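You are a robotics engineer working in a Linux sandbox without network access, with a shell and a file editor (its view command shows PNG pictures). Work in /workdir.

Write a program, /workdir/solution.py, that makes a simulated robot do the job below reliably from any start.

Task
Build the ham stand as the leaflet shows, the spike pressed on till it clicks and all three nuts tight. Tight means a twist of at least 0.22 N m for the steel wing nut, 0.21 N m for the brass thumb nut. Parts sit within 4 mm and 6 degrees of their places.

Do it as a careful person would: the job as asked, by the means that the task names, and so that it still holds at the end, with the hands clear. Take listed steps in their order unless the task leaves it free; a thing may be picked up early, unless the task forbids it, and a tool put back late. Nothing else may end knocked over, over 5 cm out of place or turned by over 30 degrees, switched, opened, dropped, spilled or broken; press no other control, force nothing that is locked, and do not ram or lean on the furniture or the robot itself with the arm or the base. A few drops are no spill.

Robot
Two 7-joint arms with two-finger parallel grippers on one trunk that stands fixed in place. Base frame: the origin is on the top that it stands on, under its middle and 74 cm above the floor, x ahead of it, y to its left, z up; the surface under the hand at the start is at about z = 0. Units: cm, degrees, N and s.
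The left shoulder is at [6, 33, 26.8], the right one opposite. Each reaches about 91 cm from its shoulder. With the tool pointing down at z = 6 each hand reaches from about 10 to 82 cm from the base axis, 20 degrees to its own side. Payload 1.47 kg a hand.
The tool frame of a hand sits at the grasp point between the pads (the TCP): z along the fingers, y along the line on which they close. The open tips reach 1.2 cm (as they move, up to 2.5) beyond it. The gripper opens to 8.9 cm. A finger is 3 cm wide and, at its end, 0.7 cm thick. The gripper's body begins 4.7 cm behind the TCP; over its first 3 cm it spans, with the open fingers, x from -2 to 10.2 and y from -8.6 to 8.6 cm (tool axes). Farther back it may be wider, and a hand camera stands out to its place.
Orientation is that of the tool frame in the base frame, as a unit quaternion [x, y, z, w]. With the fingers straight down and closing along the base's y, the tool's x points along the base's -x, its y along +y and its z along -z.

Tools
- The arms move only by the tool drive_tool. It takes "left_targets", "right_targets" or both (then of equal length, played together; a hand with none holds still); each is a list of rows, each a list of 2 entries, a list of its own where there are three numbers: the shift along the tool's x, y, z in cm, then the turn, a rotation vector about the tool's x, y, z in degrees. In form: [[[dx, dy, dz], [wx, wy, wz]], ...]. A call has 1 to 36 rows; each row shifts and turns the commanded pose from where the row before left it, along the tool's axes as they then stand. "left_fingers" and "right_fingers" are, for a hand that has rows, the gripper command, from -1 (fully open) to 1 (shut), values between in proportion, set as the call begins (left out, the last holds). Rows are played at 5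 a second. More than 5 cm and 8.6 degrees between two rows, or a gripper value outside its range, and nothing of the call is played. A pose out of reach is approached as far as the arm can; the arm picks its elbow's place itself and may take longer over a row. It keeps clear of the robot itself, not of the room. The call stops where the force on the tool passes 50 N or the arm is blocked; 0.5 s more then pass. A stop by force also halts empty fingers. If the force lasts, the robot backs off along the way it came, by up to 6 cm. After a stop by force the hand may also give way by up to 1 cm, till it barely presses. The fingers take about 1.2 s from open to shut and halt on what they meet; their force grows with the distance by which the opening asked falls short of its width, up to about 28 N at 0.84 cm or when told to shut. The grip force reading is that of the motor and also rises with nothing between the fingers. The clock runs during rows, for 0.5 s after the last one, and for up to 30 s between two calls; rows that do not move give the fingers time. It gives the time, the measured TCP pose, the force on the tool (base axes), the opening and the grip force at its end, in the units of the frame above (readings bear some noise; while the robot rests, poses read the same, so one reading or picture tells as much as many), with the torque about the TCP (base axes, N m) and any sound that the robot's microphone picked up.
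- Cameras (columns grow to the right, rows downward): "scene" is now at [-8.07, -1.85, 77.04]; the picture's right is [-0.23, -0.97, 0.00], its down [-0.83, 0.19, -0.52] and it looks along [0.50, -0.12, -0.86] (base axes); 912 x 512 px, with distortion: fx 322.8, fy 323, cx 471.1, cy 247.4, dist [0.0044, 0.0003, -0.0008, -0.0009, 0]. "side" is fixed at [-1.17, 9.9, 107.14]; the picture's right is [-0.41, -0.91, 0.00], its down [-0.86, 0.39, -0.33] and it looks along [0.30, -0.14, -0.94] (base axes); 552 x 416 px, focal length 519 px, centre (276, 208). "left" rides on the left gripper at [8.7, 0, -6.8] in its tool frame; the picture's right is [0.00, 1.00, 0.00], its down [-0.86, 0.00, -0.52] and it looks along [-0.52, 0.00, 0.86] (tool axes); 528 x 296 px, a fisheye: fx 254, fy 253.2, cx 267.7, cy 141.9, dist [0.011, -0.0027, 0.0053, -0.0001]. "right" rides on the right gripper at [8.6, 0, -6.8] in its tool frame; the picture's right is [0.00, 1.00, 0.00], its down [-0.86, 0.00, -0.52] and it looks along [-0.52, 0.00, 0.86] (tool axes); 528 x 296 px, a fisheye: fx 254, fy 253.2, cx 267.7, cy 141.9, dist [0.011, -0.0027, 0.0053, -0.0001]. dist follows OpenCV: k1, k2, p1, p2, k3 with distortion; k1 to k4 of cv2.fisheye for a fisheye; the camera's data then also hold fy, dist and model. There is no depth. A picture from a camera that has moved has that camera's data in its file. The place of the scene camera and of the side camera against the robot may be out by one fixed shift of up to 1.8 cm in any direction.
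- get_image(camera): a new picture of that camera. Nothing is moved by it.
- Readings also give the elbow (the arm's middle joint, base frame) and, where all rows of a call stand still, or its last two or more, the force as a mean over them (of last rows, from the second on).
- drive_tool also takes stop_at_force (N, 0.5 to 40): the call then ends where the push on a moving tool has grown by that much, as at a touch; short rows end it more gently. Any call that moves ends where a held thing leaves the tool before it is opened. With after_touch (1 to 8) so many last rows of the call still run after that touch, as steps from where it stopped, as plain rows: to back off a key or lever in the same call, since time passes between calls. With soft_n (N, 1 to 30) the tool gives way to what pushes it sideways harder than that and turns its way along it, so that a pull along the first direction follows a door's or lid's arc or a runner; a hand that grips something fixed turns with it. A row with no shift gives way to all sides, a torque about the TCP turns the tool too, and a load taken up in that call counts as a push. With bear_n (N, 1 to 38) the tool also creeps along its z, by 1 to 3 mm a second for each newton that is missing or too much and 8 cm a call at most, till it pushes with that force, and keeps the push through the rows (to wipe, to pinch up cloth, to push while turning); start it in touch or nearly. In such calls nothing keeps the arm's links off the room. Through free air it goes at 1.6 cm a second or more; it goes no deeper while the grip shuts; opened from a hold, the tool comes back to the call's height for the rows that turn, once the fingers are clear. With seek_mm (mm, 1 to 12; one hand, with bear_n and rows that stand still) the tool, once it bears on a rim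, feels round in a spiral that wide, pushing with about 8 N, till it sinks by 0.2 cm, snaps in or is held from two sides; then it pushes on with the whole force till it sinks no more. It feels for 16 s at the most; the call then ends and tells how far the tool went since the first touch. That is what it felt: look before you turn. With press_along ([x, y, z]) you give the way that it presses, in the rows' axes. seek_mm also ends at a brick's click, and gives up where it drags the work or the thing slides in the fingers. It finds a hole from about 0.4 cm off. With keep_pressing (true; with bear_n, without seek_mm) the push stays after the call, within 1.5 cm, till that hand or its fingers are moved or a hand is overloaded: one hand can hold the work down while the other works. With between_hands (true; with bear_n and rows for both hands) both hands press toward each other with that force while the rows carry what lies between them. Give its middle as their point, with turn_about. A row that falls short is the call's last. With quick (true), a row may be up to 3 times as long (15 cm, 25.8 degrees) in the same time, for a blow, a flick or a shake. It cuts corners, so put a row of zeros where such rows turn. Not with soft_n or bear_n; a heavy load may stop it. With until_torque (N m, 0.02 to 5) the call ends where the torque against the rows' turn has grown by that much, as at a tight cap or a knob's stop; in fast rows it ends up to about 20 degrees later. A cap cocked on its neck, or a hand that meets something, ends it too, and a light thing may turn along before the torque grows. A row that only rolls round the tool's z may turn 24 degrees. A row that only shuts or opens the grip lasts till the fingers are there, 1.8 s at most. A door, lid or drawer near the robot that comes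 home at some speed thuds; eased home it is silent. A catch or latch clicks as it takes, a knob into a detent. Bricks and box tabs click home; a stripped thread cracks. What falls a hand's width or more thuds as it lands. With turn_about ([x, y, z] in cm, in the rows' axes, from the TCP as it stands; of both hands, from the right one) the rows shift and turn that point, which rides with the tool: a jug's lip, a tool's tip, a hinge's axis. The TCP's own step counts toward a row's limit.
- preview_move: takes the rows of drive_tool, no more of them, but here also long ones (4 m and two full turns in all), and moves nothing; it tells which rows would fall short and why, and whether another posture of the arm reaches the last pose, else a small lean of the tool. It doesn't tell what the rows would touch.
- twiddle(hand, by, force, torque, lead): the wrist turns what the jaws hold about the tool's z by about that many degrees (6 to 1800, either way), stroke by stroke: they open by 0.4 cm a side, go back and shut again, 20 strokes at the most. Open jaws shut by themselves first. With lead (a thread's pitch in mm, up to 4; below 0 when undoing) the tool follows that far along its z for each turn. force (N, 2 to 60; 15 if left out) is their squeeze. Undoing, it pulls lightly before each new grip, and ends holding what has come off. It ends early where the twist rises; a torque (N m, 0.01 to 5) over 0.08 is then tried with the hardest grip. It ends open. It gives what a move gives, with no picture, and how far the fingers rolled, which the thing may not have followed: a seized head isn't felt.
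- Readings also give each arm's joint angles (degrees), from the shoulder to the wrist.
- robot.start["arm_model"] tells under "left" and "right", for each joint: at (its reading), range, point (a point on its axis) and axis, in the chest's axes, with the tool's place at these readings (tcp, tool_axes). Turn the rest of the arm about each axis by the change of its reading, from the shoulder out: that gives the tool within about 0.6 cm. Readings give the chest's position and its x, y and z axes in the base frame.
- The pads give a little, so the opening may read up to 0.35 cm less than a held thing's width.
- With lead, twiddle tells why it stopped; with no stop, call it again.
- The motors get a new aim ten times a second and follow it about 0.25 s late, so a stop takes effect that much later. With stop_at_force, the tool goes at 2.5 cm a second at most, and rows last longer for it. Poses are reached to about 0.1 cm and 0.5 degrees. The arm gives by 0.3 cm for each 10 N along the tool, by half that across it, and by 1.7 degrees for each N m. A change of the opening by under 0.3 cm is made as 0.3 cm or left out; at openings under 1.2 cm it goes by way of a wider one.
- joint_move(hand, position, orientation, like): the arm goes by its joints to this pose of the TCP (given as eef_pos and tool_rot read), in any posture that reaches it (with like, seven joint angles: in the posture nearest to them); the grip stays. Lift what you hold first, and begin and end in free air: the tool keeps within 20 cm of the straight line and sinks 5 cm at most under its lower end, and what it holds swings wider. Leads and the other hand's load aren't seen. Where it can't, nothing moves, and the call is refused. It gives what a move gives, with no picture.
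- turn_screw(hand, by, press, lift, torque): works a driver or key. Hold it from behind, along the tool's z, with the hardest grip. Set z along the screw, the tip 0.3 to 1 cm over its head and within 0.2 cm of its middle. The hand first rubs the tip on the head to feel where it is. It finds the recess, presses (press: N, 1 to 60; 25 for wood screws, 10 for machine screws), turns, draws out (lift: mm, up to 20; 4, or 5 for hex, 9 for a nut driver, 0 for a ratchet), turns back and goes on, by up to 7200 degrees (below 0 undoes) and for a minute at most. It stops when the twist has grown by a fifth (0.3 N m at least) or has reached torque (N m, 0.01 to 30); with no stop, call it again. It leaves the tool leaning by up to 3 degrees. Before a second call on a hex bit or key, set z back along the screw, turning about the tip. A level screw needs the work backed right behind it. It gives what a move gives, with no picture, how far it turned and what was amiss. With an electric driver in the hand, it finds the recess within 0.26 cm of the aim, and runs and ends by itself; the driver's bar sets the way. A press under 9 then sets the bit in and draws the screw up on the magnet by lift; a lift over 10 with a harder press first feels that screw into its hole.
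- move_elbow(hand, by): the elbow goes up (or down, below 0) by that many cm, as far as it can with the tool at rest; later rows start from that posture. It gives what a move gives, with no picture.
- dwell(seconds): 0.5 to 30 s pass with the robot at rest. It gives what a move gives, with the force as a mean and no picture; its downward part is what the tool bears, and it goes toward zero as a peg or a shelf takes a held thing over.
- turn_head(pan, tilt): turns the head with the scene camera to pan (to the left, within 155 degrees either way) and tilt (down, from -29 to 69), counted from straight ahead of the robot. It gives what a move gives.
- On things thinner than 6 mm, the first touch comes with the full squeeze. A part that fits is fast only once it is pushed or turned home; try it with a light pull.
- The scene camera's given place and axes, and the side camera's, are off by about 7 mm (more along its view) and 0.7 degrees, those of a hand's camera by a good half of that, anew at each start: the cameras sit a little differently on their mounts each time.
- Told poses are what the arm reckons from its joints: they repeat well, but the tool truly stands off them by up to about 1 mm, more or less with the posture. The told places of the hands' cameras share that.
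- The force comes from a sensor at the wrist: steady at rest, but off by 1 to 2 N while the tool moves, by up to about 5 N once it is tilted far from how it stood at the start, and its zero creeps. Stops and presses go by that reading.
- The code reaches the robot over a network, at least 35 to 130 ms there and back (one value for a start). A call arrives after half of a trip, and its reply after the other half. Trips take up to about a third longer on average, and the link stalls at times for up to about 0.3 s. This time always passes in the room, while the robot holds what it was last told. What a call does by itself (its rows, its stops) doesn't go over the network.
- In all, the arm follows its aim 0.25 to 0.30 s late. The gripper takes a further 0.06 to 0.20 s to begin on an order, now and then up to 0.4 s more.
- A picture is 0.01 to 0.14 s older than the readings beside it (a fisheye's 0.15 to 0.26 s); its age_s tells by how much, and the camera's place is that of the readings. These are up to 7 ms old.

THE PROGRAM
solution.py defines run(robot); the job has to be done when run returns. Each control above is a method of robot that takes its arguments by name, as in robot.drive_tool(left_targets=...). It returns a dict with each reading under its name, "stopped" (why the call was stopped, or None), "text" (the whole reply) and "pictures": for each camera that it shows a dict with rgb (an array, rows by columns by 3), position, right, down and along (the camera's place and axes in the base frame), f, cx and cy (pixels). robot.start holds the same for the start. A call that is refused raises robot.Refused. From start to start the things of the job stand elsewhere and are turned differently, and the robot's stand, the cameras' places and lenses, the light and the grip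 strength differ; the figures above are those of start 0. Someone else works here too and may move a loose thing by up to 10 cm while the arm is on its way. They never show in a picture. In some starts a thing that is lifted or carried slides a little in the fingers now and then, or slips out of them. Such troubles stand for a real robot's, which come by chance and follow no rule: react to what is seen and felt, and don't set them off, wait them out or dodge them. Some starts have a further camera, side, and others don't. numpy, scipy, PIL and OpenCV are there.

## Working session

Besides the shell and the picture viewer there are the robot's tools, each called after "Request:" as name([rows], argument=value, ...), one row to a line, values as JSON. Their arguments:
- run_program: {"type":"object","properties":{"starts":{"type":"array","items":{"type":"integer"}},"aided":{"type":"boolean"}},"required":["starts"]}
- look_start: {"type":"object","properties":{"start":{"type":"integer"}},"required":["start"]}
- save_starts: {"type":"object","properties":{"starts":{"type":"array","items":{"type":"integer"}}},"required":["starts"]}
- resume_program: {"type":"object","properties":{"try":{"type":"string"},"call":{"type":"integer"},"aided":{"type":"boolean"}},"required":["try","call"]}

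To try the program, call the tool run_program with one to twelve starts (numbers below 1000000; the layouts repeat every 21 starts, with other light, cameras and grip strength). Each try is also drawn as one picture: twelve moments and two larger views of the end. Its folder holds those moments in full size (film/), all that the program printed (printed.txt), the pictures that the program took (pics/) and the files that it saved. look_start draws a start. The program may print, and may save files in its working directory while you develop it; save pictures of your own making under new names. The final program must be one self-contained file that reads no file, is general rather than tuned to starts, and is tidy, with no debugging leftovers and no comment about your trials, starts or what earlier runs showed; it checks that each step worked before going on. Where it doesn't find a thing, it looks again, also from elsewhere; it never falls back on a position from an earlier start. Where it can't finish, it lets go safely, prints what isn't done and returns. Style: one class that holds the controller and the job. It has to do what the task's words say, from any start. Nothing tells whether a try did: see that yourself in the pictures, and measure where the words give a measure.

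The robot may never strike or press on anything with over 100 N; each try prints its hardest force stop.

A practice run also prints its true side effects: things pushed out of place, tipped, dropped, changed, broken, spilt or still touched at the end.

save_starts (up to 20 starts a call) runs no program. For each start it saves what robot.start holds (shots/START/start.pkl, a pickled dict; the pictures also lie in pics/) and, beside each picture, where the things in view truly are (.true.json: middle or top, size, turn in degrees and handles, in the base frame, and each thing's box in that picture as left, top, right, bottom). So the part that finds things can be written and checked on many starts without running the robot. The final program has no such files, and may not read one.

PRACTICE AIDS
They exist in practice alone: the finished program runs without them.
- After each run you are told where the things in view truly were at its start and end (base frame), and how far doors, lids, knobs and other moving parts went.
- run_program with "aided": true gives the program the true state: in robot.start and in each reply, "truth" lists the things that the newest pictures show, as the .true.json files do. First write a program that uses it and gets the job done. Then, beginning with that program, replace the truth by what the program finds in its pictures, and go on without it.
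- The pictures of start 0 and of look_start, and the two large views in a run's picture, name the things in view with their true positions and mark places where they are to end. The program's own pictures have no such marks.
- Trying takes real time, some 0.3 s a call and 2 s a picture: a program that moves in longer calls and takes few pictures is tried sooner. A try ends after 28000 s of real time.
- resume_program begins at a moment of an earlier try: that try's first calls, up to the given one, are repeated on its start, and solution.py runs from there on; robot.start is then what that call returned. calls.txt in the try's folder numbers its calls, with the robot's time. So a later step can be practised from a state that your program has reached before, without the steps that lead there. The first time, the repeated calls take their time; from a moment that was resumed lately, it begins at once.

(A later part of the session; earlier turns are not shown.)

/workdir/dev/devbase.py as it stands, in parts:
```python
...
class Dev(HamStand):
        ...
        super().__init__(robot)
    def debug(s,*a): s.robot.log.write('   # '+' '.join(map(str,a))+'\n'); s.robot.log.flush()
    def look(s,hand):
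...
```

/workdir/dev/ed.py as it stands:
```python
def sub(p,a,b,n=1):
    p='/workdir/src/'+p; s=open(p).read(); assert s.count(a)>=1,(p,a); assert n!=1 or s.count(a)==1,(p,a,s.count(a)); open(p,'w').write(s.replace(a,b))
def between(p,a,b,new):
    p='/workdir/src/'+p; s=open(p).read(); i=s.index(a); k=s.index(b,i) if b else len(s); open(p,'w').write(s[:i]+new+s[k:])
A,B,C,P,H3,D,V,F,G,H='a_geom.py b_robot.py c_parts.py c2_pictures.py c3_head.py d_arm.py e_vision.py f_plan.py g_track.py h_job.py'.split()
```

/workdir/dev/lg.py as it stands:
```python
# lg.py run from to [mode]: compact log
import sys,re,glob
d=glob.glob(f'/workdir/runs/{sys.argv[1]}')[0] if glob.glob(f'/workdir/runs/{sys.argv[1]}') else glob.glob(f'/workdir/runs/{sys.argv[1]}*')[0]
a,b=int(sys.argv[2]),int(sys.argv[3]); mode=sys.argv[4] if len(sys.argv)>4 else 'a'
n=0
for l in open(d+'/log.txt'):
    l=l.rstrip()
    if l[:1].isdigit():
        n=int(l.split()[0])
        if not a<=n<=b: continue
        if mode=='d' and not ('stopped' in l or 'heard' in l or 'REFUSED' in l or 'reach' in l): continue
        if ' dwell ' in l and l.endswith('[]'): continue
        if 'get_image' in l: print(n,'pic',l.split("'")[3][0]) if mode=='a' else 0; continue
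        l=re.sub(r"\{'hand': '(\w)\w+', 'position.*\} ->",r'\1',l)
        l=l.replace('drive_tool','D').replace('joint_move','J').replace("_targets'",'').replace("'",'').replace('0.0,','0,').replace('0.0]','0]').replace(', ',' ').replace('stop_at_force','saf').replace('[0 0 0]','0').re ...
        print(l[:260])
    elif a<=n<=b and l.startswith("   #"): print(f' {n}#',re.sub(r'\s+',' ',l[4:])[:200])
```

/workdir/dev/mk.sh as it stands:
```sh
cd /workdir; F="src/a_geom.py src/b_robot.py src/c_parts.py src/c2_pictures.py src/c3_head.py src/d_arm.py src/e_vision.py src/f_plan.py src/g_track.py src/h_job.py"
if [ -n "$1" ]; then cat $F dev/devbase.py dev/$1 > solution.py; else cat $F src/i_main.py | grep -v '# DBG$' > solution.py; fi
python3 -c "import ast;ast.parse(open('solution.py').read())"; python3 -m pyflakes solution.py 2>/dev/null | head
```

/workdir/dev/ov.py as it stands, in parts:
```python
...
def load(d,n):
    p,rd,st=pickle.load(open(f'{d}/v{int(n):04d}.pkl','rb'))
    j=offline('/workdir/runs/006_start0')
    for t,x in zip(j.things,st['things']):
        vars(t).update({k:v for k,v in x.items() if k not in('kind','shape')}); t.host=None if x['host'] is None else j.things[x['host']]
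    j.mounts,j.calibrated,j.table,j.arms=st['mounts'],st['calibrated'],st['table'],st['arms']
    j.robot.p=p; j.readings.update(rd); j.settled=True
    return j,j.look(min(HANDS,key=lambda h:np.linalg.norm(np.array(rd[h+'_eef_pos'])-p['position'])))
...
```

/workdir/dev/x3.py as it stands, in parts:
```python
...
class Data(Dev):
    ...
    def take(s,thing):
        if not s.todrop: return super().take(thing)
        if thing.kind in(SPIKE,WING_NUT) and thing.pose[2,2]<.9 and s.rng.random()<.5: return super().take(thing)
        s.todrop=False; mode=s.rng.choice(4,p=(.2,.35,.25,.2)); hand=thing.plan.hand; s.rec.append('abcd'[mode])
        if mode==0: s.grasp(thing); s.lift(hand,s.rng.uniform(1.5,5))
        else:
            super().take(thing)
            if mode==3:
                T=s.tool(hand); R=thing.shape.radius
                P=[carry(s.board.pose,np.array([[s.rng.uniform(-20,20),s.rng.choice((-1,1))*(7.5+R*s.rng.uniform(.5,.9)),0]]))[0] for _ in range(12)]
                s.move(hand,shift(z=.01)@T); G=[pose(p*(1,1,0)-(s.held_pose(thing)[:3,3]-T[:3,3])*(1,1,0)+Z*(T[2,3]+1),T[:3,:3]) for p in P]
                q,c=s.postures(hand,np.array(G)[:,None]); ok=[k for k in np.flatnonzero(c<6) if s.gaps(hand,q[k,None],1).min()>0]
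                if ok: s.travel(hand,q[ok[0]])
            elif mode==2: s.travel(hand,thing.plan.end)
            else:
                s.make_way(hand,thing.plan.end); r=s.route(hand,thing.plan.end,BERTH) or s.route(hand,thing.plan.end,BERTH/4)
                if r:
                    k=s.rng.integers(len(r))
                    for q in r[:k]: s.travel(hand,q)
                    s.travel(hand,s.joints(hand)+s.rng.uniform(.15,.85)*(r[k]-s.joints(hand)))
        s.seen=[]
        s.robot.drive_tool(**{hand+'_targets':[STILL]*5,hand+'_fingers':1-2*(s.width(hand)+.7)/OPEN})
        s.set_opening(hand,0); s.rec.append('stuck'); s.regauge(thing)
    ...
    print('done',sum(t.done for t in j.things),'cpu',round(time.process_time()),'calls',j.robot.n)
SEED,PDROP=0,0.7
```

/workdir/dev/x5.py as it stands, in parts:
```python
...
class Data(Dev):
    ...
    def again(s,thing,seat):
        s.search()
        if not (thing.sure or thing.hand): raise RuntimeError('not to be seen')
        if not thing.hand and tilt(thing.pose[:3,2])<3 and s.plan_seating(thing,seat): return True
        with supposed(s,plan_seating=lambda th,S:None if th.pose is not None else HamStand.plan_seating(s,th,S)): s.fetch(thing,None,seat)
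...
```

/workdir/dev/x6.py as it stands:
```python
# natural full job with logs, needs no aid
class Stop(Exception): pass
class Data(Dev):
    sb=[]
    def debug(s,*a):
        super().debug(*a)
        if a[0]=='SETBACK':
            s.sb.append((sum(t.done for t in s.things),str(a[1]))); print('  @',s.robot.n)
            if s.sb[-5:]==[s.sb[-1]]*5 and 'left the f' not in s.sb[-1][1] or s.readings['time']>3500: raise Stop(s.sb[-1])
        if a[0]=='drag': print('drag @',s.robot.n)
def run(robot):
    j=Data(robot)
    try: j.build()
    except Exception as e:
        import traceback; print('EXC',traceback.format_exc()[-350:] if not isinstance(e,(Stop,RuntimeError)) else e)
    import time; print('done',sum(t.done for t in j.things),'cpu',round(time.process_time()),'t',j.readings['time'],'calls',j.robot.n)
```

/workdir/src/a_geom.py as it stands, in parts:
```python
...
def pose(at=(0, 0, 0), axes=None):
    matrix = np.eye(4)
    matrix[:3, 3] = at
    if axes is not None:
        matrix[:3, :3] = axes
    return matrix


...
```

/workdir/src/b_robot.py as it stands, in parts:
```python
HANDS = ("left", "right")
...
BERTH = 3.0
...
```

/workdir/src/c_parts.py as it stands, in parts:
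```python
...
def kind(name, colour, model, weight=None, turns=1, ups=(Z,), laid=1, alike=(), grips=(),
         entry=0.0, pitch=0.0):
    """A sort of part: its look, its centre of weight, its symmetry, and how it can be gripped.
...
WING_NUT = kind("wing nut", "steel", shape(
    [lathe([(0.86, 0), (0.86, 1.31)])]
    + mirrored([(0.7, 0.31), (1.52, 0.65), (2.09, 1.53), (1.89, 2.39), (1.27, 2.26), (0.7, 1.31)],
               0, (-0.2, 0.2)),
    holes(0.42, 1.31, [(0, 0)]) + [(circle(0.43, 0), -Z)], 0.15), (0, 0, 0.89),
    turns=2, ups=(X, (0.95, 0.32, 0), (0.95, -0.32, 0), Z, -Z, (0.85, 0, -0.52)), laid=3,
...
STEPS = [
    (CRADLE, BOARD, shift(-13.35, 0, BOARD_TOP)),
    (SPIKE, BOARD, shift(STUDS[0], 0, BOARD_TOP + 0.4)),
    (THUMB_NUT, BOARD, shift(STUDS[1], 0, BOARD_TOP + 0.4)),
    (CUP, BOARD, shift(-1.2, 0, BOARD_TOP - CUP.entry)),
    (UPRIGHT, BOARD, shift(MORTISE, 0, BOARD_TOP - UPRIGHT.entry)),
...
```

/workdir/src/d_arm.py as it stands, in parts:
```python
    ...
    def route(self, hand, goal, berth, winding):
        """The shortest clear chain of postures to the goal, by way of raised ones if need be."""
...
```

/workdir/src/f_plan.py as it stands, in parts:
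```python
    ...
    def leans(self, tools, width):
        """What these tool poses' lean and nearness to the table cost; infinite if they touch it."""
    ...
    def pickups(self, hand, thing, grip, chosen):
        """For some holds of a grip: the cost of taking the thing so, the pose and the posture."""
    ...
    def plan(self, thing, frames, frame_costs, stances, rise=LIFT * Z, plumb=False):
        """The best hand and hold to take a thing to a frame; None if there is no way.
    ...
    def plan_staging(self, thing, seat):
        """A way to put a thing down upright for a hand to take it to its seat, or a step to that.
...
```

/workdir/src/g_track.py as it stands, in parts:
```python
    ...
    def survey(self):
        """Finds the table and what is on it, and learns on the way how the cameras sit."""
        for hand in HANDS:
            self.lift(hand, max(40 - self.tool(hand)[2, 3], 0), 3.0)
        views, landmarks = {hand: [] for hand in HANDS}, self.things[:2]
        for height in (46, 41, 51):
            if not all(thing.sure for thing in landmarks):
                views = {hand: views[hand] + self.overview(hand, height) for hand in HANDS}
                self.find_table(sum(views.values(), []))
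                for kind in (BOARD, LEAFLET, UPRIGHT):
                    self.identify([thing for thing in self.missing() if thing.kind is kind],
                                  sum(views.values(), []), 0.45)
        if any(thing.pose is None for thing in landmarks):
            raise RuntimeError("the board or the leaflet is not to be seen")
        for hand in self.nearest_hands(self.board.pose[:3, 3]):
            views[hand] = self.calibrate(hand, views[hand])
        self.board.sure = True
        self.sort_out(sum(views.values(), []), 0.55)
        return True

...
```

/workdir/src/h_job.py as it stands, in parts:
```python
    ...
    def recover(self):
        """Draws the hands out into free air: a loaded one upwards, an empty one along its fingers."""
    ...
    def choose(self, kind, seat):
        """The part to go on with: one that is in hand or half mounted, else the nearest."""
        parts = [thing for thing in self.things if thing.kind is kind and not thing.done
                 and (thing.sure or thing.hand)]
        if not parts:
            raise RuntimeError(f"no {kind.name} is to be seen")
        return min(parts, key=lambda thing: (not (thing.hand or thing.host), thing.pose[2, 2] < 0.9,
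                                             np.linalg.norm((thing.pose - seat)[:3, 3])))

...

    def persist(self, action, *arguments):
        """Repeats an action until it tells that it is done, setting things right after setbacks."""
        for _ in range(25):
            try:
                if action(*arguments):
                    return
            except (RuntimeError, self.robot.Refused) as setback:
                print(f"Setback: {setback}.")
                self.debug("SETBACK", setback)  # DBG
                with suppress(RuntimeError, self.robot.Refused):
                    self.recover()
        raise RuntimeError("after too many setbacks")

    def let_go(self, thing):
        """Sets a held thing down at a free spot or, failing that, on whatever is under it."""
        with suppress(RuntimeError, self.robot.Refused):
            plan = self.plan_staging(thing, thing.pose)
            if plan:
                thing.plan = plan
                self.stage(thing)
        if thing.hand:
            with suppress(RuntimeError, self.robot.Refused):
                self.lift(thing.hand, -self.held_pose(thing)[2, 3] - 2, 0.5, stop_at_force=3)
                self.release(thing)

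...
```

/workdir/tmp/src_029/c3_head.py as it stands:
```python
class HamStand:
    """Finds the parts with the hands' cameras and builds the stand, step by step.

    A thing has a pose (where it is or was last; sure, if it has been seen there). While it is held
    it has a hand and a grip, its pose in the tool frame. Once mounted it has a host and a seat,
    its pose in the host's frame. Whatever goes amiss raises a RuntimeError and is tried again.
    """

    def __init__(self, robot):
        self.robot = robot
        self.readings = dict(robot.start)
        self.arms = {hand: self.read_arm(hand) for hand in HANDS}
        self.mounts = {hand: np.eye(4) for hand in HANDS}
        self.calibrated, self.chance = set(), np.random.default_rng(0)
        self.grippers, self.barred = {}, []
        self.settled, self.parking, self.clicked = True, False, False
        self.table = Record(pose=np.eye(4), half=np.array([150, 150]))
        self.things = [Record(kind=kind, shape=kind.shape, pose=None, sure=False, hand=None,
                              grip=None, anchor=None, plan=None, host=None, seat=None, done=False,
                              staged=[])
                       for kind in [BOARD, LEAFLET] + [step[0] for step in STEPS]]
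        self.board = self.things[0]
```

```bash
cd /workdir/dev; python3 - <<'E'
from ed import *
between(H,"    def persist(self, action","    def let_go",'''    def persist(self, action, *arguments):
        """Repeats an action until it tells that it is done, setting things right after setbacks.

        A thing that a whole search has not found uses up the patience faster than a mishap does.
        """
        patience = 25
        while patience > 0:
            patience -= 1
            try:
                if action(*arguments):
                    return
            except Exception as setback:
                print(f"Setback: {setback}.")
                self.debug("SETBACK", setback)  # DBG
                patience -= 4 * isinstance(setback, LookupError)
                with suppress(RuntimeError, self.robot.Refused):
                    self.recover()
        raise RuntimeError("after too many setbacks")

''')
sub(H,'raise RuntimeError(f"no {kind.name} is to be seen")','raise LookupError(f"no {kind.name} is to be seen")')
sub(G,'raise RuntimeError("the board or the leaflet is not to be seen")','raise LookupError("the board or the leaflet is not to be seen")')
sub(H3,"Whatever goes amiss raises a RuntimeError and is tried again.","Whatever goes amiss raises an error and is tried again.")
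s=open('devbase.py').read()
s=s.replace("""    def debug(s,*a): s.robot.log.write(""","""    def debug(s,*a):
        if a[0]=='SETBACK' and type(a[1]) not in (RuntimeError,LookupError):
            if type(a[1]).__name__=='Stop': raise a[1]
            import traceback; print('BUG',traceback.format_exc()[-400:])
        s.robot.log.write(""")
open('devbase.py','w').write(s)
for f in ('x3.py','x5.py','x6.py'):
    s=open(f).read().replace('class Stop(Exception)','class Stop(BaseException)')
    if f=='x3.py': s=s.replace("r=s.route(hand,thing.plan.end,BERTH) or s.route(hand,thing.plan.end,BERTH/4)","r=s.route(hand,thing.plan.end,BERTH,False) or s.route(hand,thing.plan.end,BERTH/4,False)").replace("SEED,PDROP=0,0.7","SEED,PDROP=1,0.7")
    if f=='x6.py': s=s.replace("except Exception as e:","except (Exception,Stop) as e:")
    open(f,'w').write(s)
E
sed -n '/def debug/,+5p' devbase.py; cd ..; cp -r src tmp/src_031; bash dev/mk.sh x3.py
```

```text
    def debug(s,*a):
        if a[0]=='SETBACK' and type(a[1]) not in (RuntimeError,LookupError):
            if type(a[1]).__name__=='Stop': raise a[1]
            import traceback; print('BUG',traceback.format_exc()[-400:])
        s.robot.log.write('   # '+' '.join(map(str,a))+'\n'); s.robot.log.flush()
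    def look(s,hand):
```

Request:
run_program(starts=[1,4,7,9,12,15], aided=true)

```text
start 1: the program ran to its end; ended at 3189 s after 1956 calls; force stops 0; side effects: none; picture: runs/033_start1/film.png
truly, at the start (base frame, cm): ham stand board middle [21.9, 6.4, 2.2], turned -93.0 degrees; wooden upright middle [41.0, -18.8, 12.2], turned -38.0 degrees; dark brace middle [25.5, -24.5, 4.6], turned -90.0 degrees; steel spacer middle [28.6, -35.7, 2.2], turned 158.0 degrees; dark brace middle [35.0, -28.8, 4.6], turned -78.0 degrees; steel spacer middle [29.6, -29.3, 2.2], turned -171.0 degrees; hoof saddle middle [40.1, 16.5, 1.5], turned -26.0 degrees; clamp bar middle [42.1, 35.3, 0.8], turned 22.0 degrees; red drip cup middle [34.4, 50.9, 1.7], turned -74.0 degrees; black cradle middle [20.7, 44.2, 2.3], turned -100.0 degrees; steel wing nut middle [26.1, -49.2, 0.9], turned -139.0 degrees; steel wing nut middle [10.1, -23.6, 0.9], turned 81.0 degrees; brass thumb nut middle [54.2, 39.7, 0.9], turned 20.0 degrees; blunt spike middle [54.0, 52.4, 0.8], turned 152.0 degrees; leaflet middle [59.8, 14.2, 13.3], turned -92.0 degrees
truly, at the end (base frame, cm): ham stand board middle [21.9, 6.4, 2.2], turned -93.0 degrees; wooden upright middle [21.2, -6.1, 13.4], turned -93.0 degrees; dark brace middle [21.0, -10.4, 6.1], turned -93.0 degrees; steel spacer middle [16.8, -5.9, 21.5], turned -129.0 degrees; dark brace middle [21.4, -1.9, 6.1], turned 87.0 degrees; steel spacer middle [25.4, -6.4, 21.5], turned 20.0 degrees; hoof saddle middle [21.1, -6.2, 19.6], turned 87.0 degrees; clamp bar middle [21.2, -6.1, 23.8], turned -93.0 degrees; red drip cup middle [22.0, 7.6, 2.8], turned -93.0 degrees; black cradle middle [22.7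, 19.7, 5.4], turned -93.0 degrees; steel wing nut middle [26.1, -49.2, 0.9], turned -139.0 degrees; steel wing nut middle [14.0, -28.8, 0.8], turned 58.0 degrees; brass thumb nut middle [22.4, 15.5, 5.1], turned -8.0 degrees; blunt spike middle [22.8, 22.8, 5.1], turned -78.0 degrees
Setback: the cradle has left the fingers.
Setback: the spike has left the fingers.
Setback: the spike has shifted in the fingers.
Setback: the brass thumb nut has left the fingers.
Setback: the drip cup has left the fingers.
Setback: the upright has left the fingers.
Setback: the upright has shifted in the fingers.
Setback: the brace has left the fingers.
Setback: the brace has left the fingers.
Setback: the saddle has left the fingers.
Setback: the spacer has left the fingers.
Setback: the spacer has left the fingers.
Setback: the clamp bar has left the fingers.
Setback: the wing nut is out of every hand's way.
Setback: the wing nut is out of every hand's way.
Setback: the wing nut is out of every hand's way.
Setback: the wing nut is out of every hand's way.
Setback: the wing nut is out of every hand's way.
Setback: the wing nut is out of every hand's way.
Setback: the wing nut is out of every hand's way.
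Setback: the wing nut is out of every hand's way.
STOP
0cra@73 S c D; 1spi@107 s d D f.59t111 f.57t111 s s [in the fingers] s S; 2bra@289 s b D f.52t176 f.51t133 f.65 s S; 3dri@479 S a D f.82 S; 4upr@540 S c D f.74h1t4 s [in the fingers] S; 5bra@637 S c D f.58e2h2t44 f.45h3t21 f.40h3t23 s s S; 6bra@878 S d D f.79 S; 7sad@949 S c D f.55t90 f.81 f.72t90 s S; 8spa@1111 S b D f.80t90 S; 9spa@1182 s b D f.81t90 s S; 10cla@1276 S d D f.45e9t180 f.61e6t180 DRAG f.56t180 f.63t180 DRAG f.59t180 f.62t180 s f.80 S; 11win@1592 DRAG f.71t90 DRAG f.54 f.52 f.70t90 [every hand's way] f.69t90 [every hand's way] f.55t121 f.62t90 [every hand's way] f.56e3t90 f.60 [every hand's way] f.67t90 [every hand's way] f.68t90 [every hand's way] f.54t121 f.72t90 [every hand's way] f.69t90 [every hand's way]
done 11 cpu 763 calls 1956

start 4: the program ran to its end; ended at 1946 s after 1174 calls; force stops 0; side effects: none; picture: runs/033_start4/film.png
truly, at the start (base frame, cm): ham stand board middle [26.0, 1.4, 2.2], turned -90.0 degrees; wooden upright middle [43.5, -28.7, 12.2], turned -5.0 degrees; dark brace middle [28.5, -31.0, 4.6], turned -129.0 degrees; steel spacer middle [48.2, -20.3, 2.2], turned -51.0 degrees; dark brace middle [31.6, -38.6, 4.6], turned -108.0 degrees; steel spacer middle [40.1, 1.1, 2.2], turned -3.0 degrees; hoof saddle middle [44.0, 11.6, 1.5], turned 11.0 degrees; clamp bar middle [44.5, 46.5, 0.8], turned -57.0 degrees; red drip cup middle [49.4, 28.4, 1.7], turned -169.0 degrees; black cradle middle [32.8, 32.0, 2.3], turned 95.0 degrees; steel wing nut middle [40.2, -10.0, 0.9], turned -148.0 degrees; steel wing nut middle [14.4, 1.9, 0.9], turned 59.0 degrees; brass thumb nut middle [16.1, 25.7, 0.9], turned 1.0 degrees; blunt spike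 middle [28.8, 45.7, 0.8], turned -130.0 degrees; leaflet middle [63.4, -3.1, 13.3], turned -88.0 degrees
truly, at the end (base frame, cm): ham stand board middle [26.1, 1.3, 2.2], turned -90.0 degrees; wooden upright middle [26.1, -11.2, 13.4], turned -90.0 degrees; dark brace middle [26.1, -6.9, 6.1], turned 90.0 degrees; steel spacer middle [30.3, -11.2, 21.5], turned 15.0 degrees; dark brace middle [26.1, -15.4, 6.1], turned -90.0 degrees; steel spacer middle [21.8, -11.2, 21.5], turned 82.0 degrees; hoof saddle middle [26.1, -11.2, 19.6], turned -90.0 degrees; clamp bar middle [26.1, -11.2, 23.8], turned -90.0 degrees; red drip cup middle [25.9, 2.5, 2.8], turned 90.0 degrees; black cradle middle [26.0, 14.7, 5.4], turned -89.0 degrees; steel wing nut middle [30.4, -11.2, 26.4], turned -5.0 degrees; steel wing nut middle [21.8, -11.2, 26.4], turned -159.0 degrees; brass thumb nut middle [26.0, 10.5, 5.1], turned 65.0 degrees; blunt spike middle [26.0, 17.8, 5.1], turned -44.0 degrees; leaflet middle [63.4, -3.1, 13.3], turned -88.0 degrees
Setback: the spike has left the fingers.
Setback: the brass thumb nut has left the fingers.
Setback: the brass thumb nut lies otherwise than it seemed.
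Setback: the brass thumb nut has left the fingers.
Setback: the brass thumb nut is no longer where it was.
Setback: the brace has left the fingers.
Setback: the saddle has left the fingers.
Setback: the saddle has left the fingers.
Setback: the spacer has left the fingers.
Setback: the spacer has left the fingers.
Setback: the wing nut has left the fingers.
1spi@107 s d D f.64t90 s s S; 2bra@226 s S D f.75h3t179 s [than it seemed] s D f.82t180 s s S [where it was] f.74t42 s S; 5bra@532 S b D f.67h3 s S; 6bra@631 S a stuck; 7sad@679 S c D f.81t90 s D f.87 S; 8spa@786 S d D f.79 S D f.78 S; 12win@1006 s S d D f.44 f.57t18 s S
done 13 cpu 373 calls 1174

start 7: the program ran to its end; ended at 1920 s after 1178 calls; force stops 0; side effects: none; picture: runs/033_start7/film.png
truly, at the start (base frame, cm): ham stand board middle [27.2, 0.0, 2.2], turned -90.0 degrees; wooden upright middle [38.1, -28.3, 12.2], turned 1.0 degrees; dark brace middle [29.2, -31.7, 4.6], turned -71.0 degrees; steel spacer middle [43.5, -24.0, 2.2], turned 4.0 degrees; dark brace middle [46.5, -36.6, 4.6], turned -107.0 degrees; steel spacer middle [18.9, -27.7, 2.2], turned 121.0 degrees; hoof saddle middle [43.3, 20.4, 1.5], turned -135.0 degrees; clamp bar middle [39.0, 34.7, 0.8], turned 56.0 degrees; red drip cup middle [20.8, 49.8, 1.7], turned -109.0 degrees; black cradle middle [23.6, 31.2, 2.3], turned 168.0 degrees; steel wing nut middle [44.4, 0.4, 0.9], turned 136.0 degrees; steel wing nut middle [30.9, -44.4, 0.9], turned 61.0 degrees; brass thumb nut middle [55.4, 34.1, 0.9], turned 145.0 degrees; blunt spike middle [44.1, 47.0, 0.8], turned -74.0 degrees; leaflet middle [63.1, 7.9, 13.3], turned -87.0 degrees
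truly, at the end (base frame, cm): ham stand board middle [27.2, 0.0, 2.2], turned -90.0 degrees; wooden upright middle [27.2, -12.5, 13.4], turned -90.0 degrees; dark brace middle [27.2, -8.2, 6.1], turned 90.0 degrees; steel spacer middle [23.0, -12.5, 21.5], turned -83.0 degrees; dark brace middle [27.2, -16.8, 6.1], turned -90.0 degrees; steel spacer middle [31.5, -12.4, 21.5], turned -113.0 degrees; hoof saddle middle [27.1, -12.5, 19.6], turned -90.0 degrees; clamp bar middle [27.3, -12.5, 23.8], turned 90.0 degrees; red drip cup middle [27.2, 1.1, 2.8], turned 90.0 degrees; black cradle middle [27.1, 13.4, 5.4], turned -90.0 degrees; steel wing nut middle [22.9, -12.5, 26.4], turned 120.0 degrees; steel wing nut middle [31.5, -12.5, 26.4], turned -179.0 degrees; brass thumb nut middle [27.2, 9.2, 5.1], turned -36.0 degrees; blunt spike middle [27.2, 16.5, 5.1], turned 165.0 degrees
Setback: the spike is no longer where it was.
Setback: the brass thumb nut has left the fingers.
Setback: the brace has left the fingers.
Setback: the saddle has left the fingers.
Setback: the spacer has left the fingers.
Setback: the spacer has left the fingers.
Setback: the clamp bar has left the fingers.
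Setback: the clamp bar has left the fingers.
Setback: the wing nut has left the fingers.
Setback: the wing nut has left the fingers.
1spi@107 s [where it was] f.76t90 s s S a stuck s f.68 S; 2bra@238 S a D f.84 S; 5bra@364 S d D f.70 S S; 7sad@457 S b D f.80e41t180 f.80t90 s s S; 8spa@629 S b D f.73t90 S; 9spa@695 DRAG f.72t90 s a D f.78t90 DRAG f.77t90 s s S; 10cla@857 S c D f.66e35t180 s D f.62t180 s f.81 S; 11win@1004 s S b D S; 12win@1090 s S c D S
done 13 cpu 359 calls 1178

start 9: the program ran to its end; ended at 1568 s after 1014 calls; force stops 0; side effects: none; picture: runs/033_start9/film.png
truly, at the start (base frame, cm): ham stand board middle [25.7, -13.7, 2.2], turned -88.0 degrees; wooden upright middle [40.4, -46.0, 12.2], turned -12.0 degrees; dark brace middle [27.5, -46.4, 4.6], turned -120.0 degrees; steel spacer middle [38.7, -14.5, 2.2], turned -3.0 degrees; dark brace middle [31.5, -56.2, 4.6], turned -122.0 degrees; steel spacer middle [39.0, -54.7, 2.2], turned 166.0 degrees; hoof saddle middle [42.5, 11.6, 1.5], turned -7.0 degrees; clamp bar middle [30.9, 33.9, 0.8], turned -98.0 degrees; red drip cup middle [50.5, 34.9, 1.7], turned -174.0 degrees; black cradle middle [10.3, 18.2, 2.3], turned 52.0 degrees; steel wing nut middle [39.6, -25.7, 0.9], turned 114.0 degrees; steel wing nut middle [22.0, -53.9, 0.9], turned 176.0 degrees; brass thumb nut middle [53.1, 21.2, 0.9], turned 45.0 degrees; blunt spike middle [40.1, -2.4, 0.8], turned -67.0 degrees; leaflet middle [61.7, -6.4, 13.3], turned -78.0 degrees
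truly, at the end (base frame, cm): ham stand board middle [25.7, -13.7, 2.2], turned -88.0 degrees; wooden upright middle [26.1, -26.2, 13.4], turned 91.0 degrees; dark brace middle [26.2, -30.5, 6.1], turned -89.0 degrees; steel spacer middle [30.4, -26.0, 21.5], turned -141.0 degrees; dark brace middle [25.9, -22.0, 6.1], turned 91.0 degrees; steel spacer middle [21.8, -26.3, 21.5], turned 39.0 degrees; hoof saddle middle [26.1, -26.2, 19.6], turned -88.0 degrees; clamp bar middle [26.1, -26.2, 23.8], turned -88.0 degrees; red drip cup middle [25.7, -12.5, 2.8], turned 92.0 degrees; black cradle middle [25.2, -0.4, 5.4], turned -88.0 degrees; steel wing nut middle [30.4, -26.1, 26.4], turned -119.0 degrees; steel wing nut middle [21.8, -26.3, 26.4], turned 93.0 degrees; brass thumb nut middle [25.4, -4.5, 5.1], turned -123.0 degrees; blunt spike middle [25.2, 2.8, 5.1], turned -169.0 degrees; leaflet middle [61.7, -6.4, 13.3], turned -78.0 degrees
Setback: the cradle has left the fingers.
Setback: the brass thumb nut has left the fingers.
Setback: the drip cup has left the fingers.
Setback: the upright has left the fingers.
Setback: the saddle has left the fingers.
Setback: the spacer has left the fingers.
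Setback: the spacer has left the fingers.
Setback: the clamp bar has left the fingers.
Setback: the wing nut has left the fingers.
Setback: the wing nut lies otherwise than it seemed.
Setback: the wing nut has shifted in the fingers.
0cra@76 S c D; 2bra@176 S a D f.82 S; 3dri@241 S a D f.83 S; 4upr@298 S c D; 5bra@335 S c stuck s S; 7sad@452 S a D f.80 f.72 S; 8spa@561 S a D f.80t90 S; 9spa@624 s d D f.77t90 s S; 10cla@718 S c D f.61t180 s s S; 11win@836 s c D f.65t121 s S; 12win@923 s s [than it seemed] s [in the fingers] s S
done 13 cpu 230 calls 1014

start 12: the program ran to its end; ended at 1556 s after 992 calls; force stops 0; side effects: none; picture: runs/033_start12/film.png
truly, at the start (base frame, cm): ham stand board middle [22.0, -4.2, 2.2], turned -76.0 degrees; wooden upright middle [38.7, -37.1, 12.2], turned 4.0 degrees; dark brace middle [22.7, -35.6, 4.6], turned -87.0 degrees; steel spacer middle [22.6, -30.3, 2.2], turned -90.0 degrees; dark brace middle [21.6, -46.3, 4.6], turned -72.0 degrees; steel spacer middle [28.7, -45.8, 2.2], turned -35.0 degrees; hoof saddle middle [42.9, 1.5, 1.5], turned -61.0 degrees; clamp bar middle [45.1, 49.2, 0.8], turned 159.0 degrees; red drip cup middle [40.2, 24.7, 1.7], turned 179.0 degrees; black cradle middle [22.2, 28.3, 2.3], turned 105.0 degrees; steel wing nut middle [38.4, -49.6, 0.9], turned -140.0 degrees; steel wing nut middle [42.0, -14.4, 0.9], turned 136.0 degrees; brass thumb nut middle [23.4, 47.4, 0.9], turned -130.0 degrees; blunt spike middle [36.9, 33.7, 0.8], turned 165.0 degrees; leaflet middle [63.5, -12.1, 13.3], turned -84.0 degrees
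truly, at the end (base frame, cm): ham stand board middle [21.9, -4.4, 2.2], turned -75.0 degrees; wooden upright middle [25.1, -16.5, 13.4], turned -75.0 degrees; dark brace middle [24.0, -12.4, 6.1], turned 105.0 degrees; steel spacer middle [20.9, -17.6, 21.5], turned -73.0 degrees; dark brace middle [26.1, -20.6, 6.1], turned -75.0 degrees; steel spacer middle [29.2, -15.4, 21.5], turned -8.0 degrees; hoof saddle middle [25.1, -16.5, 19.6], turned -75.0 degrees; clamp bar middle [25.1, -16.5, 23.8], turned -75.0 degrees; red drip cup middle [21.7, -3.3, 2.8], turned 105.0 degrees; black cradle middle [18.5, 8.4, 5.4], turned -75.0 degrees; steel wing nut middle [20.9, -17.6, 26.4], turned 107.0 degrees; steel wing nut middle [29.2, -15.4, 26.4], turned -11.0 degrees; brass thumb nut middle [19.5, 4.5, 5.1], turned -144.0 degrees; blunt spike middle [17.7, 11.5, 5.1], turned -65.0 degrees; leaflet middle [63.5, -12.1, 13.3], turned -84.0 degrees
Setback: the cradle has left the fingers.
Setback: the spike is no longer where it was.
Setback: the brass thumb nut has left the fingers.
Setback: the drip cup has left the fingers.
Setback: the upright has left the fingers.
Setback: the spacer has left the fingers.
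Setback: the spacer has left the fingers.
Setback: the clamp bar has left the fingers.
Setback: the wing nut has left the fingers.
Setback: the wing nut has left the fingers.
0cra@73 S b D f.80 S; 1spi@141 s [where it was] f.77t111 s s S; 2bra@252 S c D S; 3dri@323 S b D; 4upr@362 S c D f.76t101 s f.35e1h2t13 f.75h3 S; 8spa@614 S c D; 9spa@653 S b D f.81t90 s S; 10cla@741 S b D S; 11win@811 s b D f.80t90 s S; 12win@902 s S b D f.72 S
done 13 cpu 217 calls 992

start 15: the program ran to its end; ended at 2331 s after 1569 calls; force stops 0; side effects: none; picture: runs/033_start15/film.png
truly, at the start (base frame, cm): ham stand board middle [27.2, -10.0, 2.2], turned -90.0 degrees; wooden upright middle [41.6, -42.5, 12.2], turned 5.0 degrees; dark brace middle [30.2, -42.9, 4.6], turned -95.0 degrees; steel spacer middle [25.5, -39.8, 2.2], turned 88.0 degrees; dark brace middle [36.0, -50.0, 4.6], turned -82.0 degrees; steel spacer middle [42.8, -31.7, 2.2], turned 145.0 degrees; hoof saddle middle [21.3, 32.9, 1.5], turned 143.0 degrees; clamp bar middle [41.7, -9.5, 0.8], turned -134.0 degrees; red drip cup middle [10.0, 9.6, 1.7], turned -40.0 degrees; black cradle middle [37.7, 20.2, 2.3], turned 70.0 degrees; steel wing nut middle [16.1, -15.0, 0.9], turned -93.0 degrees; steel wing nut middle [39.6, -22.6, 0.9], turned 88.0 degrees; brass thumb nut middle [56.9, 20.6, 0.9], turned 42.0 degrees; blunt spike middle [53.2, 33.4, 0.8], turned 113.0 degrees; leaflet middle [59.2, -11.3, 13.3], turned -91.0 degrees
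truly, at the end (base frame, cm): ham stand board middle [27.2, -10.0, 2.2], turned -90.0 degrees; wooden upright middle [27.2, -22.5, 13.4], turned 90.0 degrees; dark brace middle [27.2, -26.7, 6.1], turned -90.0 degrees; steel spacer middle [22.9, -22.4, 21.5], turned 22.0 degrees; dark brace middle [27.2, -18.2, 6.1], turned 90.0 degrees; steel spacer middle [31.6, -22.4, 21.5], turned -68.0 degrees; hoof saddle middle [27.2, -22.4, 19.6], turned 90.0 degrees; clamp bar middle [31.9, -3.6, 3.9], turned -180.0 degrees; red drip cup middle [27.1, -8.6, 2.8], turned -90.0 degrees; black cradle middle [27.2, 3.5, 5.4], turned -90.0 degrees; steel wing nut middle [16.1, -15.0, 0.9], turned -93.0 degrees; steel wing nut middle [39.6, -22.6, 0.9], turned 88.0 degrees; brass thumb nut middle [27.2, -0.8, 5.1], turned -158.0 degrees; blunt spike middle [27.2, 6.5, 5.1], turned -80.0 degrees
Setback: the cradle has left the fingers.
Setback: the spike has left the fingers.
Setback: the drip cup has left the fingers.
Setback: the upright has left the fingers.
Setback: the brace has left the fingers.
Setback: the brace has left the fingers.
Setback: the saddle has left the fingers.
Setback: the spacer has left the fingers.
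Setback: the spacer has left the fingers.
Setback: the clamp bar has left the fingers.
Setback: no clamp bar is to be seen.
Setback: no clamp bar is to be seen.
Setback: no clamp bar is to be seen.
Setback: no clamp bar is to be seen.
Setback: no clamp bar is to be seen.
EXC Traceback (most recent call last):
  File "solution.py", line 2406, in run
    j.persist(j.advance,*step); j.checkpoint(f'done{n}')
    ~~~~~~~~~^^^^^^^^^^^^^^^^^
  File "solution.py", line 2265, in persist
    raise RuntimeError("after too many setbacks")
RuntimeError: after too many setbacks

0cra@74 S c D s S; 1spi@168 s a D f.71t90 s S; 3dri@289 S b D; 4upr@327 S c D f.75h1t4 s S; 5bra@435 S d D f.59t90 f.73t90 S; 6bra@559 s a D f.73t90 s s S; 7sad@680 S c D f.86t90 f.74 s S; 8spa@845 S d D f.76 S; 9spa@922 S b D f.82t90 s S; 10cla@1016 S b D f.32e8h1t87 f.40e3h1t67 [to be seen] f.53h2 [to be seen] [to be seen] f.60h3t180 DRAG f.50h2 [to be seen] [to be seen]
done 10 cpu 322 calls 1569
```

```bash
cd /workdir/dev; python3 lg.py 033_start1 1592 1760 d | cut -c1-170 | head -50
```

```text
 1592#  seated clamp bar 0.97 [-0.02 0.04 -0.01] [-0.57 0.16 0.03]
 1592#  [cp done10 call 1592]
 1592#  drag right False [5. 0. 0.] [[ 0.5 -0.5 -0.71]
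1596 t=None preview_move {right: 4x[[0.01 -0.01 1.76] [0 0 -0]]} -> None None None None [every row is in reach]
 1598#  dragged [ 5.03 -0. -0.05] [-0.3 0.8 0.2]
 1609#  found wing nut 0.71 [ 12.79 -25.9 0.87] [ 0.95 -0.33 0. ] 0.0
 1609#  drag left False [ 3.54 -3.54 0. ] [[ -0. -0.5 -0.87]
1613 J REFUSED it found no way there; nothing moved {hand: left position: [10.166181285509143 -18.880468590638422 25.17712850940238] orientation: [0.9330662656583539 0.24
1615 J REFUSED it found no way there; nothing moved {hand: left position: [10.166181285509143 -18.880468590638422 25.17712850940238] orientation: [0.9330662656583539 0.24
1619 t=None preview_move {left: 4x[[0.01 0 1.76] [0 0 -0]]} -> None None None None [every row is in reach]
 1621#  dragged [ 3.46 -3.38 -0.11] [-0.9 -1.5 0.3]
 1622#  NOROUTE left [50.0, 10.0, -95.0, 95.0, 0.0, 95.0, 71.7]
 1622#  NOROUTE left [50.0, 10.0, -95.0, 95.0, 0.0, 95.0, 71.7]
 1622#  NOROUTE left [50.0, 10.0, -95.0, 95.0, 0.0, 95.0, 71.7]
 1622#  NOROUTE left [50.0, 10.0, -95.0, 95.0, 0.0, 95.0, 71.7]
 1643#  found wing nut 0.54 [ 13.72 -28.46 1.2 ] [-0. -0. 1.] -0.0
 1690#  found wing nut 0.52 [ 13.81 -28.33 1.2 ] [-0. -0. 1.] 0.0
 1735#  found wing nut 0.70 [ 13.97 -28.78 0.87] [ 0.95 -0.33 0. ] 0.0
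 1735#  SETBACK the wing nut is out of every hand's way
 1749#  found wing nut 0.69 [ 14. -28.8 0.87] [ 0.95 -0.33 0. ] 0.0
 1749#  SETBACK the wing nut is out of every hand's way
```

```bash
cd /workdir/dev; python3 lg.py 033_start15 1016 1570 d | cut -c1-170 | head -50
```

```text
 1016#  seated spacer 0.95 [-0.01 -0.08 0.11] [-0.15 -0.26 -0.05]
 1016#  [cp done9 call 1016]
 1016#  plan clamp bar left True 0.7 2.8 [ 27.13 -22.41 23.03] 0.0
1019 t=None preview_move {left: 4x[[0.01 0.01 1.72] [0 0 0]]} -> None None None None [every row is in reach]
 1021#  confirm clamp bar 0.93 [0.96 1. ] [ 0.01 -0.22 0.01] [-0.07 -0. 3.21]
 1024#  confirm clamp bar 0.96 [0.96 1. ] [0.01 0.02 0.02] [-0.13 0. 0.04]
 1026#  gripped 2.81 2.8 28.2 [ 1.5 -1. 0.6]
 1029#  held clamp bar 0.91 [-0.01 0. 0.02] [-0.37 0.08 -0.02]
 1037#  DROP clamp bar [ 26.51 -17.68 27.84]
 1037#  SETBACK the clamp bar has left the fingers
 1060#  found clamp bar 0.32 [32.98 -1.23 6.71] [0.59 0.81 0.06] 1.2
 1106#  found clamp bar 0.40 [32.75 -7.08 6.25] [0.2 0.9 0.39] 0.8
 1155#  SETBACK no clamp bar is to be seen
 1208#  found clamp bar 0.53 [31.58 -8.38 3.13] [ 0.01 -0. 1. ] 2.4
 1238#  SETBACK no clamp bar is to be seen
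 1340#  SETBACK no clamp bar is to be seen
 1352#  found clamp bar 0.60 [31.55 -8.38 3.88] [ 0.01 -0. -1. ] 3.1
 1352#  drag right False [0. 5. 0.] [[ -0. -0.5 -0.87]
1355 t=None preview_move {right: 4x[[-0.01 0 1.74] 0]} -> None None None None [every row is in reach]
 1357#  dragged [-0.06 5.14 -0.03] [-1.5 -0.4 1.4]
 1422#  found clamp bar 0.50 [31.9 -3.49 3.11] [-0.01 -0. 1. ] 2.3
 1482#  SETBACK no clamp bar is to be seen
 1569#  SETBACK no clamp bar is to be seen
```

```bash
cd /workdir/dev; ls ../runs/033_start15/v10[3-6]*.pkl ../runs/033_start15/v13[4-5]*.pkl | sed 's/.*v//' | tr '\n' ' '; python3 ov.py a.png 2 1.5 - 1 033_start15 $(ls ../runs/033_start15/v13[4-5]*.pkl | sed 's/.*v//;s/.pkl//' | tail -4)
```

```text
1048.pkl 1051.pkl 1054.pkl 1060.pkl 1065.pkl 1068.pkl 1340.pkl 1343.pkl 1346.pkl 1349.pkl 1352.pkl 
```

View /workdir/tmp/a.png

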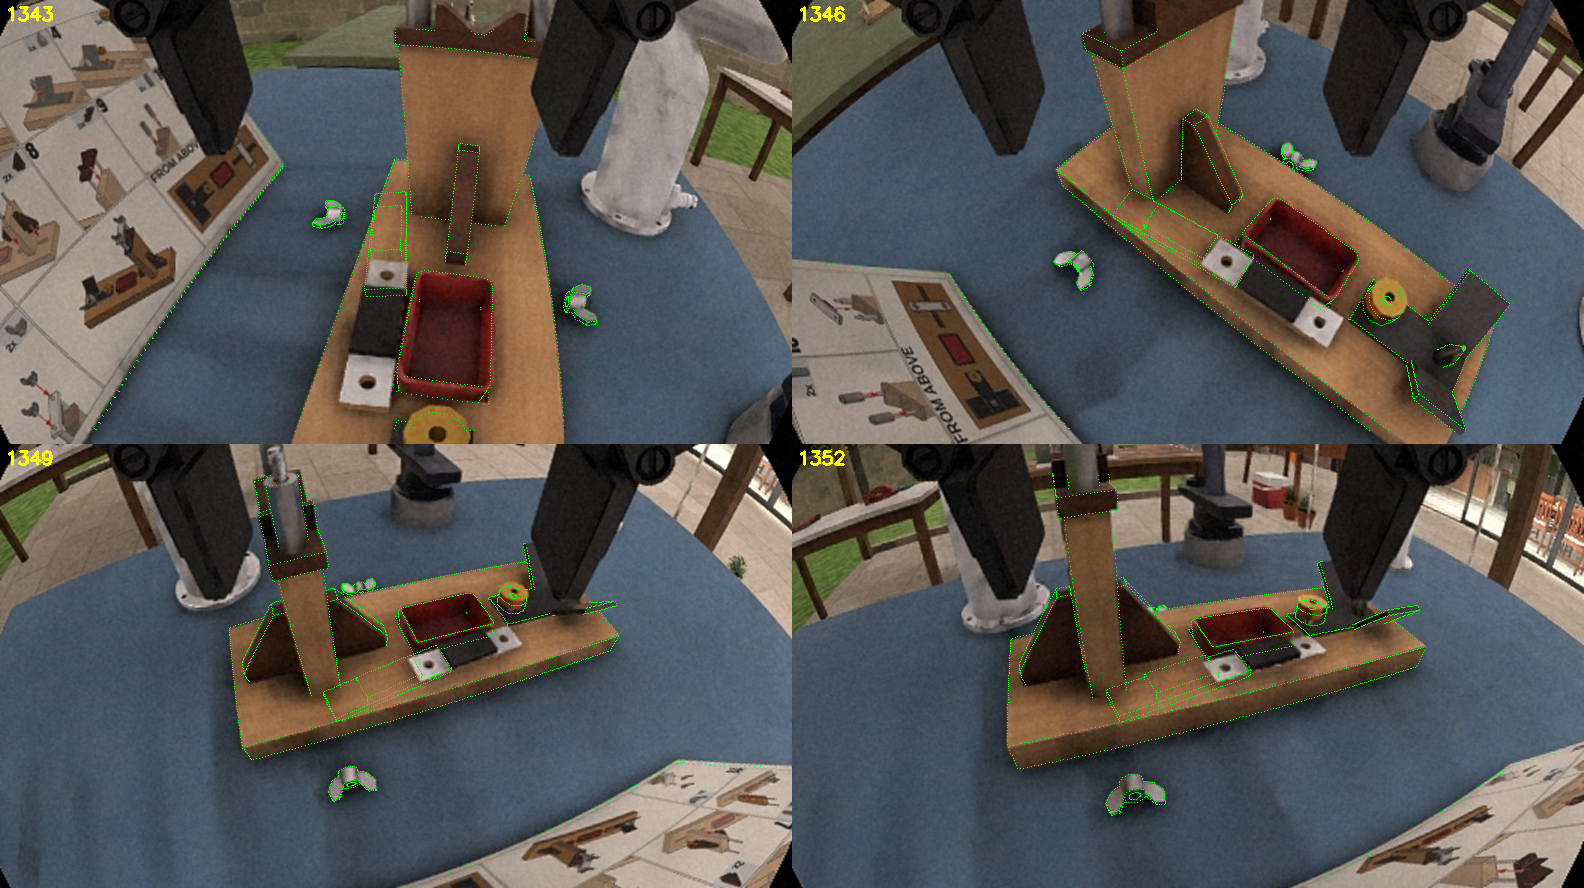

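```bash
cd /workdir/dev; grep "plan wing nut\|found wing nut" ../runs/031_start43/log.txt | head -8; grep "found wing nut" ../runs/033_start1/log.txt | head -2; cat > t47.py <<'E'
from ov import *
import time
for run,n in (('033_start1',1592),):
    j,v=load('/workdir/runs/'+run,n); j.things[12].done=True
    th=min([t for t in j.things if t.kind is WING_NUT],key=lambda t:t.pose[0,3]); print(th.pose[:3,3],th.pose[:3,:3])
    for t in j.things: print(t.kind.name,t.pose[:3,3],t.sure,t.done)
    for g in th.kind.grips:
        for hand in HANDS:
            ok=np.flatnonzero(np.isfinite(j.leans((th.pose@th.kind.symmetries)@g.tools[:,None],g.width).min(axis=1)))
            if not len(ok): continue
            c,p,s=j.pickups(hand,th,g,ok); print(g.width,hand,len(ok),np.isfinite(c).sum(),np.sort(c)[:3], p[c.argmin()][:3,2] if np.isfinite(c).any() else '')
    t=time.time(); p=j.plan_staging(th,j.things[6].pose@STEPS[11][2]); print(p and p.cost,time.time()-t)
E
python3 t47.py
```

```text
   # found wing nut 0.78 [ 10.12 -23.5    0.86] [ 1. -0.  0.] 0.0
   # found wing nut 0.78 [ 26.1  -49.12   0.86] [ 1. -0. -0.] 0.0
   # plan wing nut right False 25.4 2.33 [ 43.2  -24.     0.86] 90.0
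   # plan wing nut right False 1.4 2.33 [ 30.   -26.8    0.86] 90.0
   # found wing nut 0.82 [ 29.81 -28.45   0.87] [ 0.95 -0.33  0.  ] 0.0
   # plan wing nut left False 12.4 4.09 [ 26.36 -27.64   0.36] 25.0
   # plan wing nut left True 1.1 1.72 [16.94 -5.83 24.57] 0.0
   # plan wing nut right False 10.8 4.18 [ 42.   -24.51   0.36] 25.0
   # found wing nut 0.81 [ 26.16 -49.11   0.86] [ 1.  0. -0.] 0.0
   # found wing nut 0.75 [ 10.16 -23.53   0.86] [ 1. -0.  0.] 0.0
[  8.83 -24.58   0.87] [[-0.02 -0.05  1.  ]
 [-0.33 -0.94 -0.05]
 [ 0.95 -0.33  0.  ]]
board [21.94  6.41 -0.  ] True False
leaflet [59.71 14.12  0.01] True False
cradle [22.66 19.73  3.16] True True
spike [22.84 22.87  3.57] True True
brass thumb nut [22.43 15.58  3.54] True True
drip cup [22.    7.61  1.1 ] True True
upright [21.27 -6.04  1.24] True True
brace [ 21.   -10.4    1.52] True True
brace [21.48 -1.75  1.56] True True
saddle [21.2 -6.1 18. ] True True
spacer [16.91 -5.86 19.22] True True
spacer [25.49 -6.35 19.26] True True
clamp bar [21.18 -6.12 22.91] True True
wing nut [ 26.95 -50.     0.86] True False
wing nut [  8.83 -24.58   0.87] True False
2.33 left 8 0 [inf inf inf] 
2.33 right 8 0 [inf inf inf] 
2.33 left 374 0 [inf inf inf] 
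2.33 right 374 0 [inf inf inf] 
4.09 left 14 0 [inf inf inf] 
4.09 right 14 0 [inf inf inf] 
None 6.964536190032959
```

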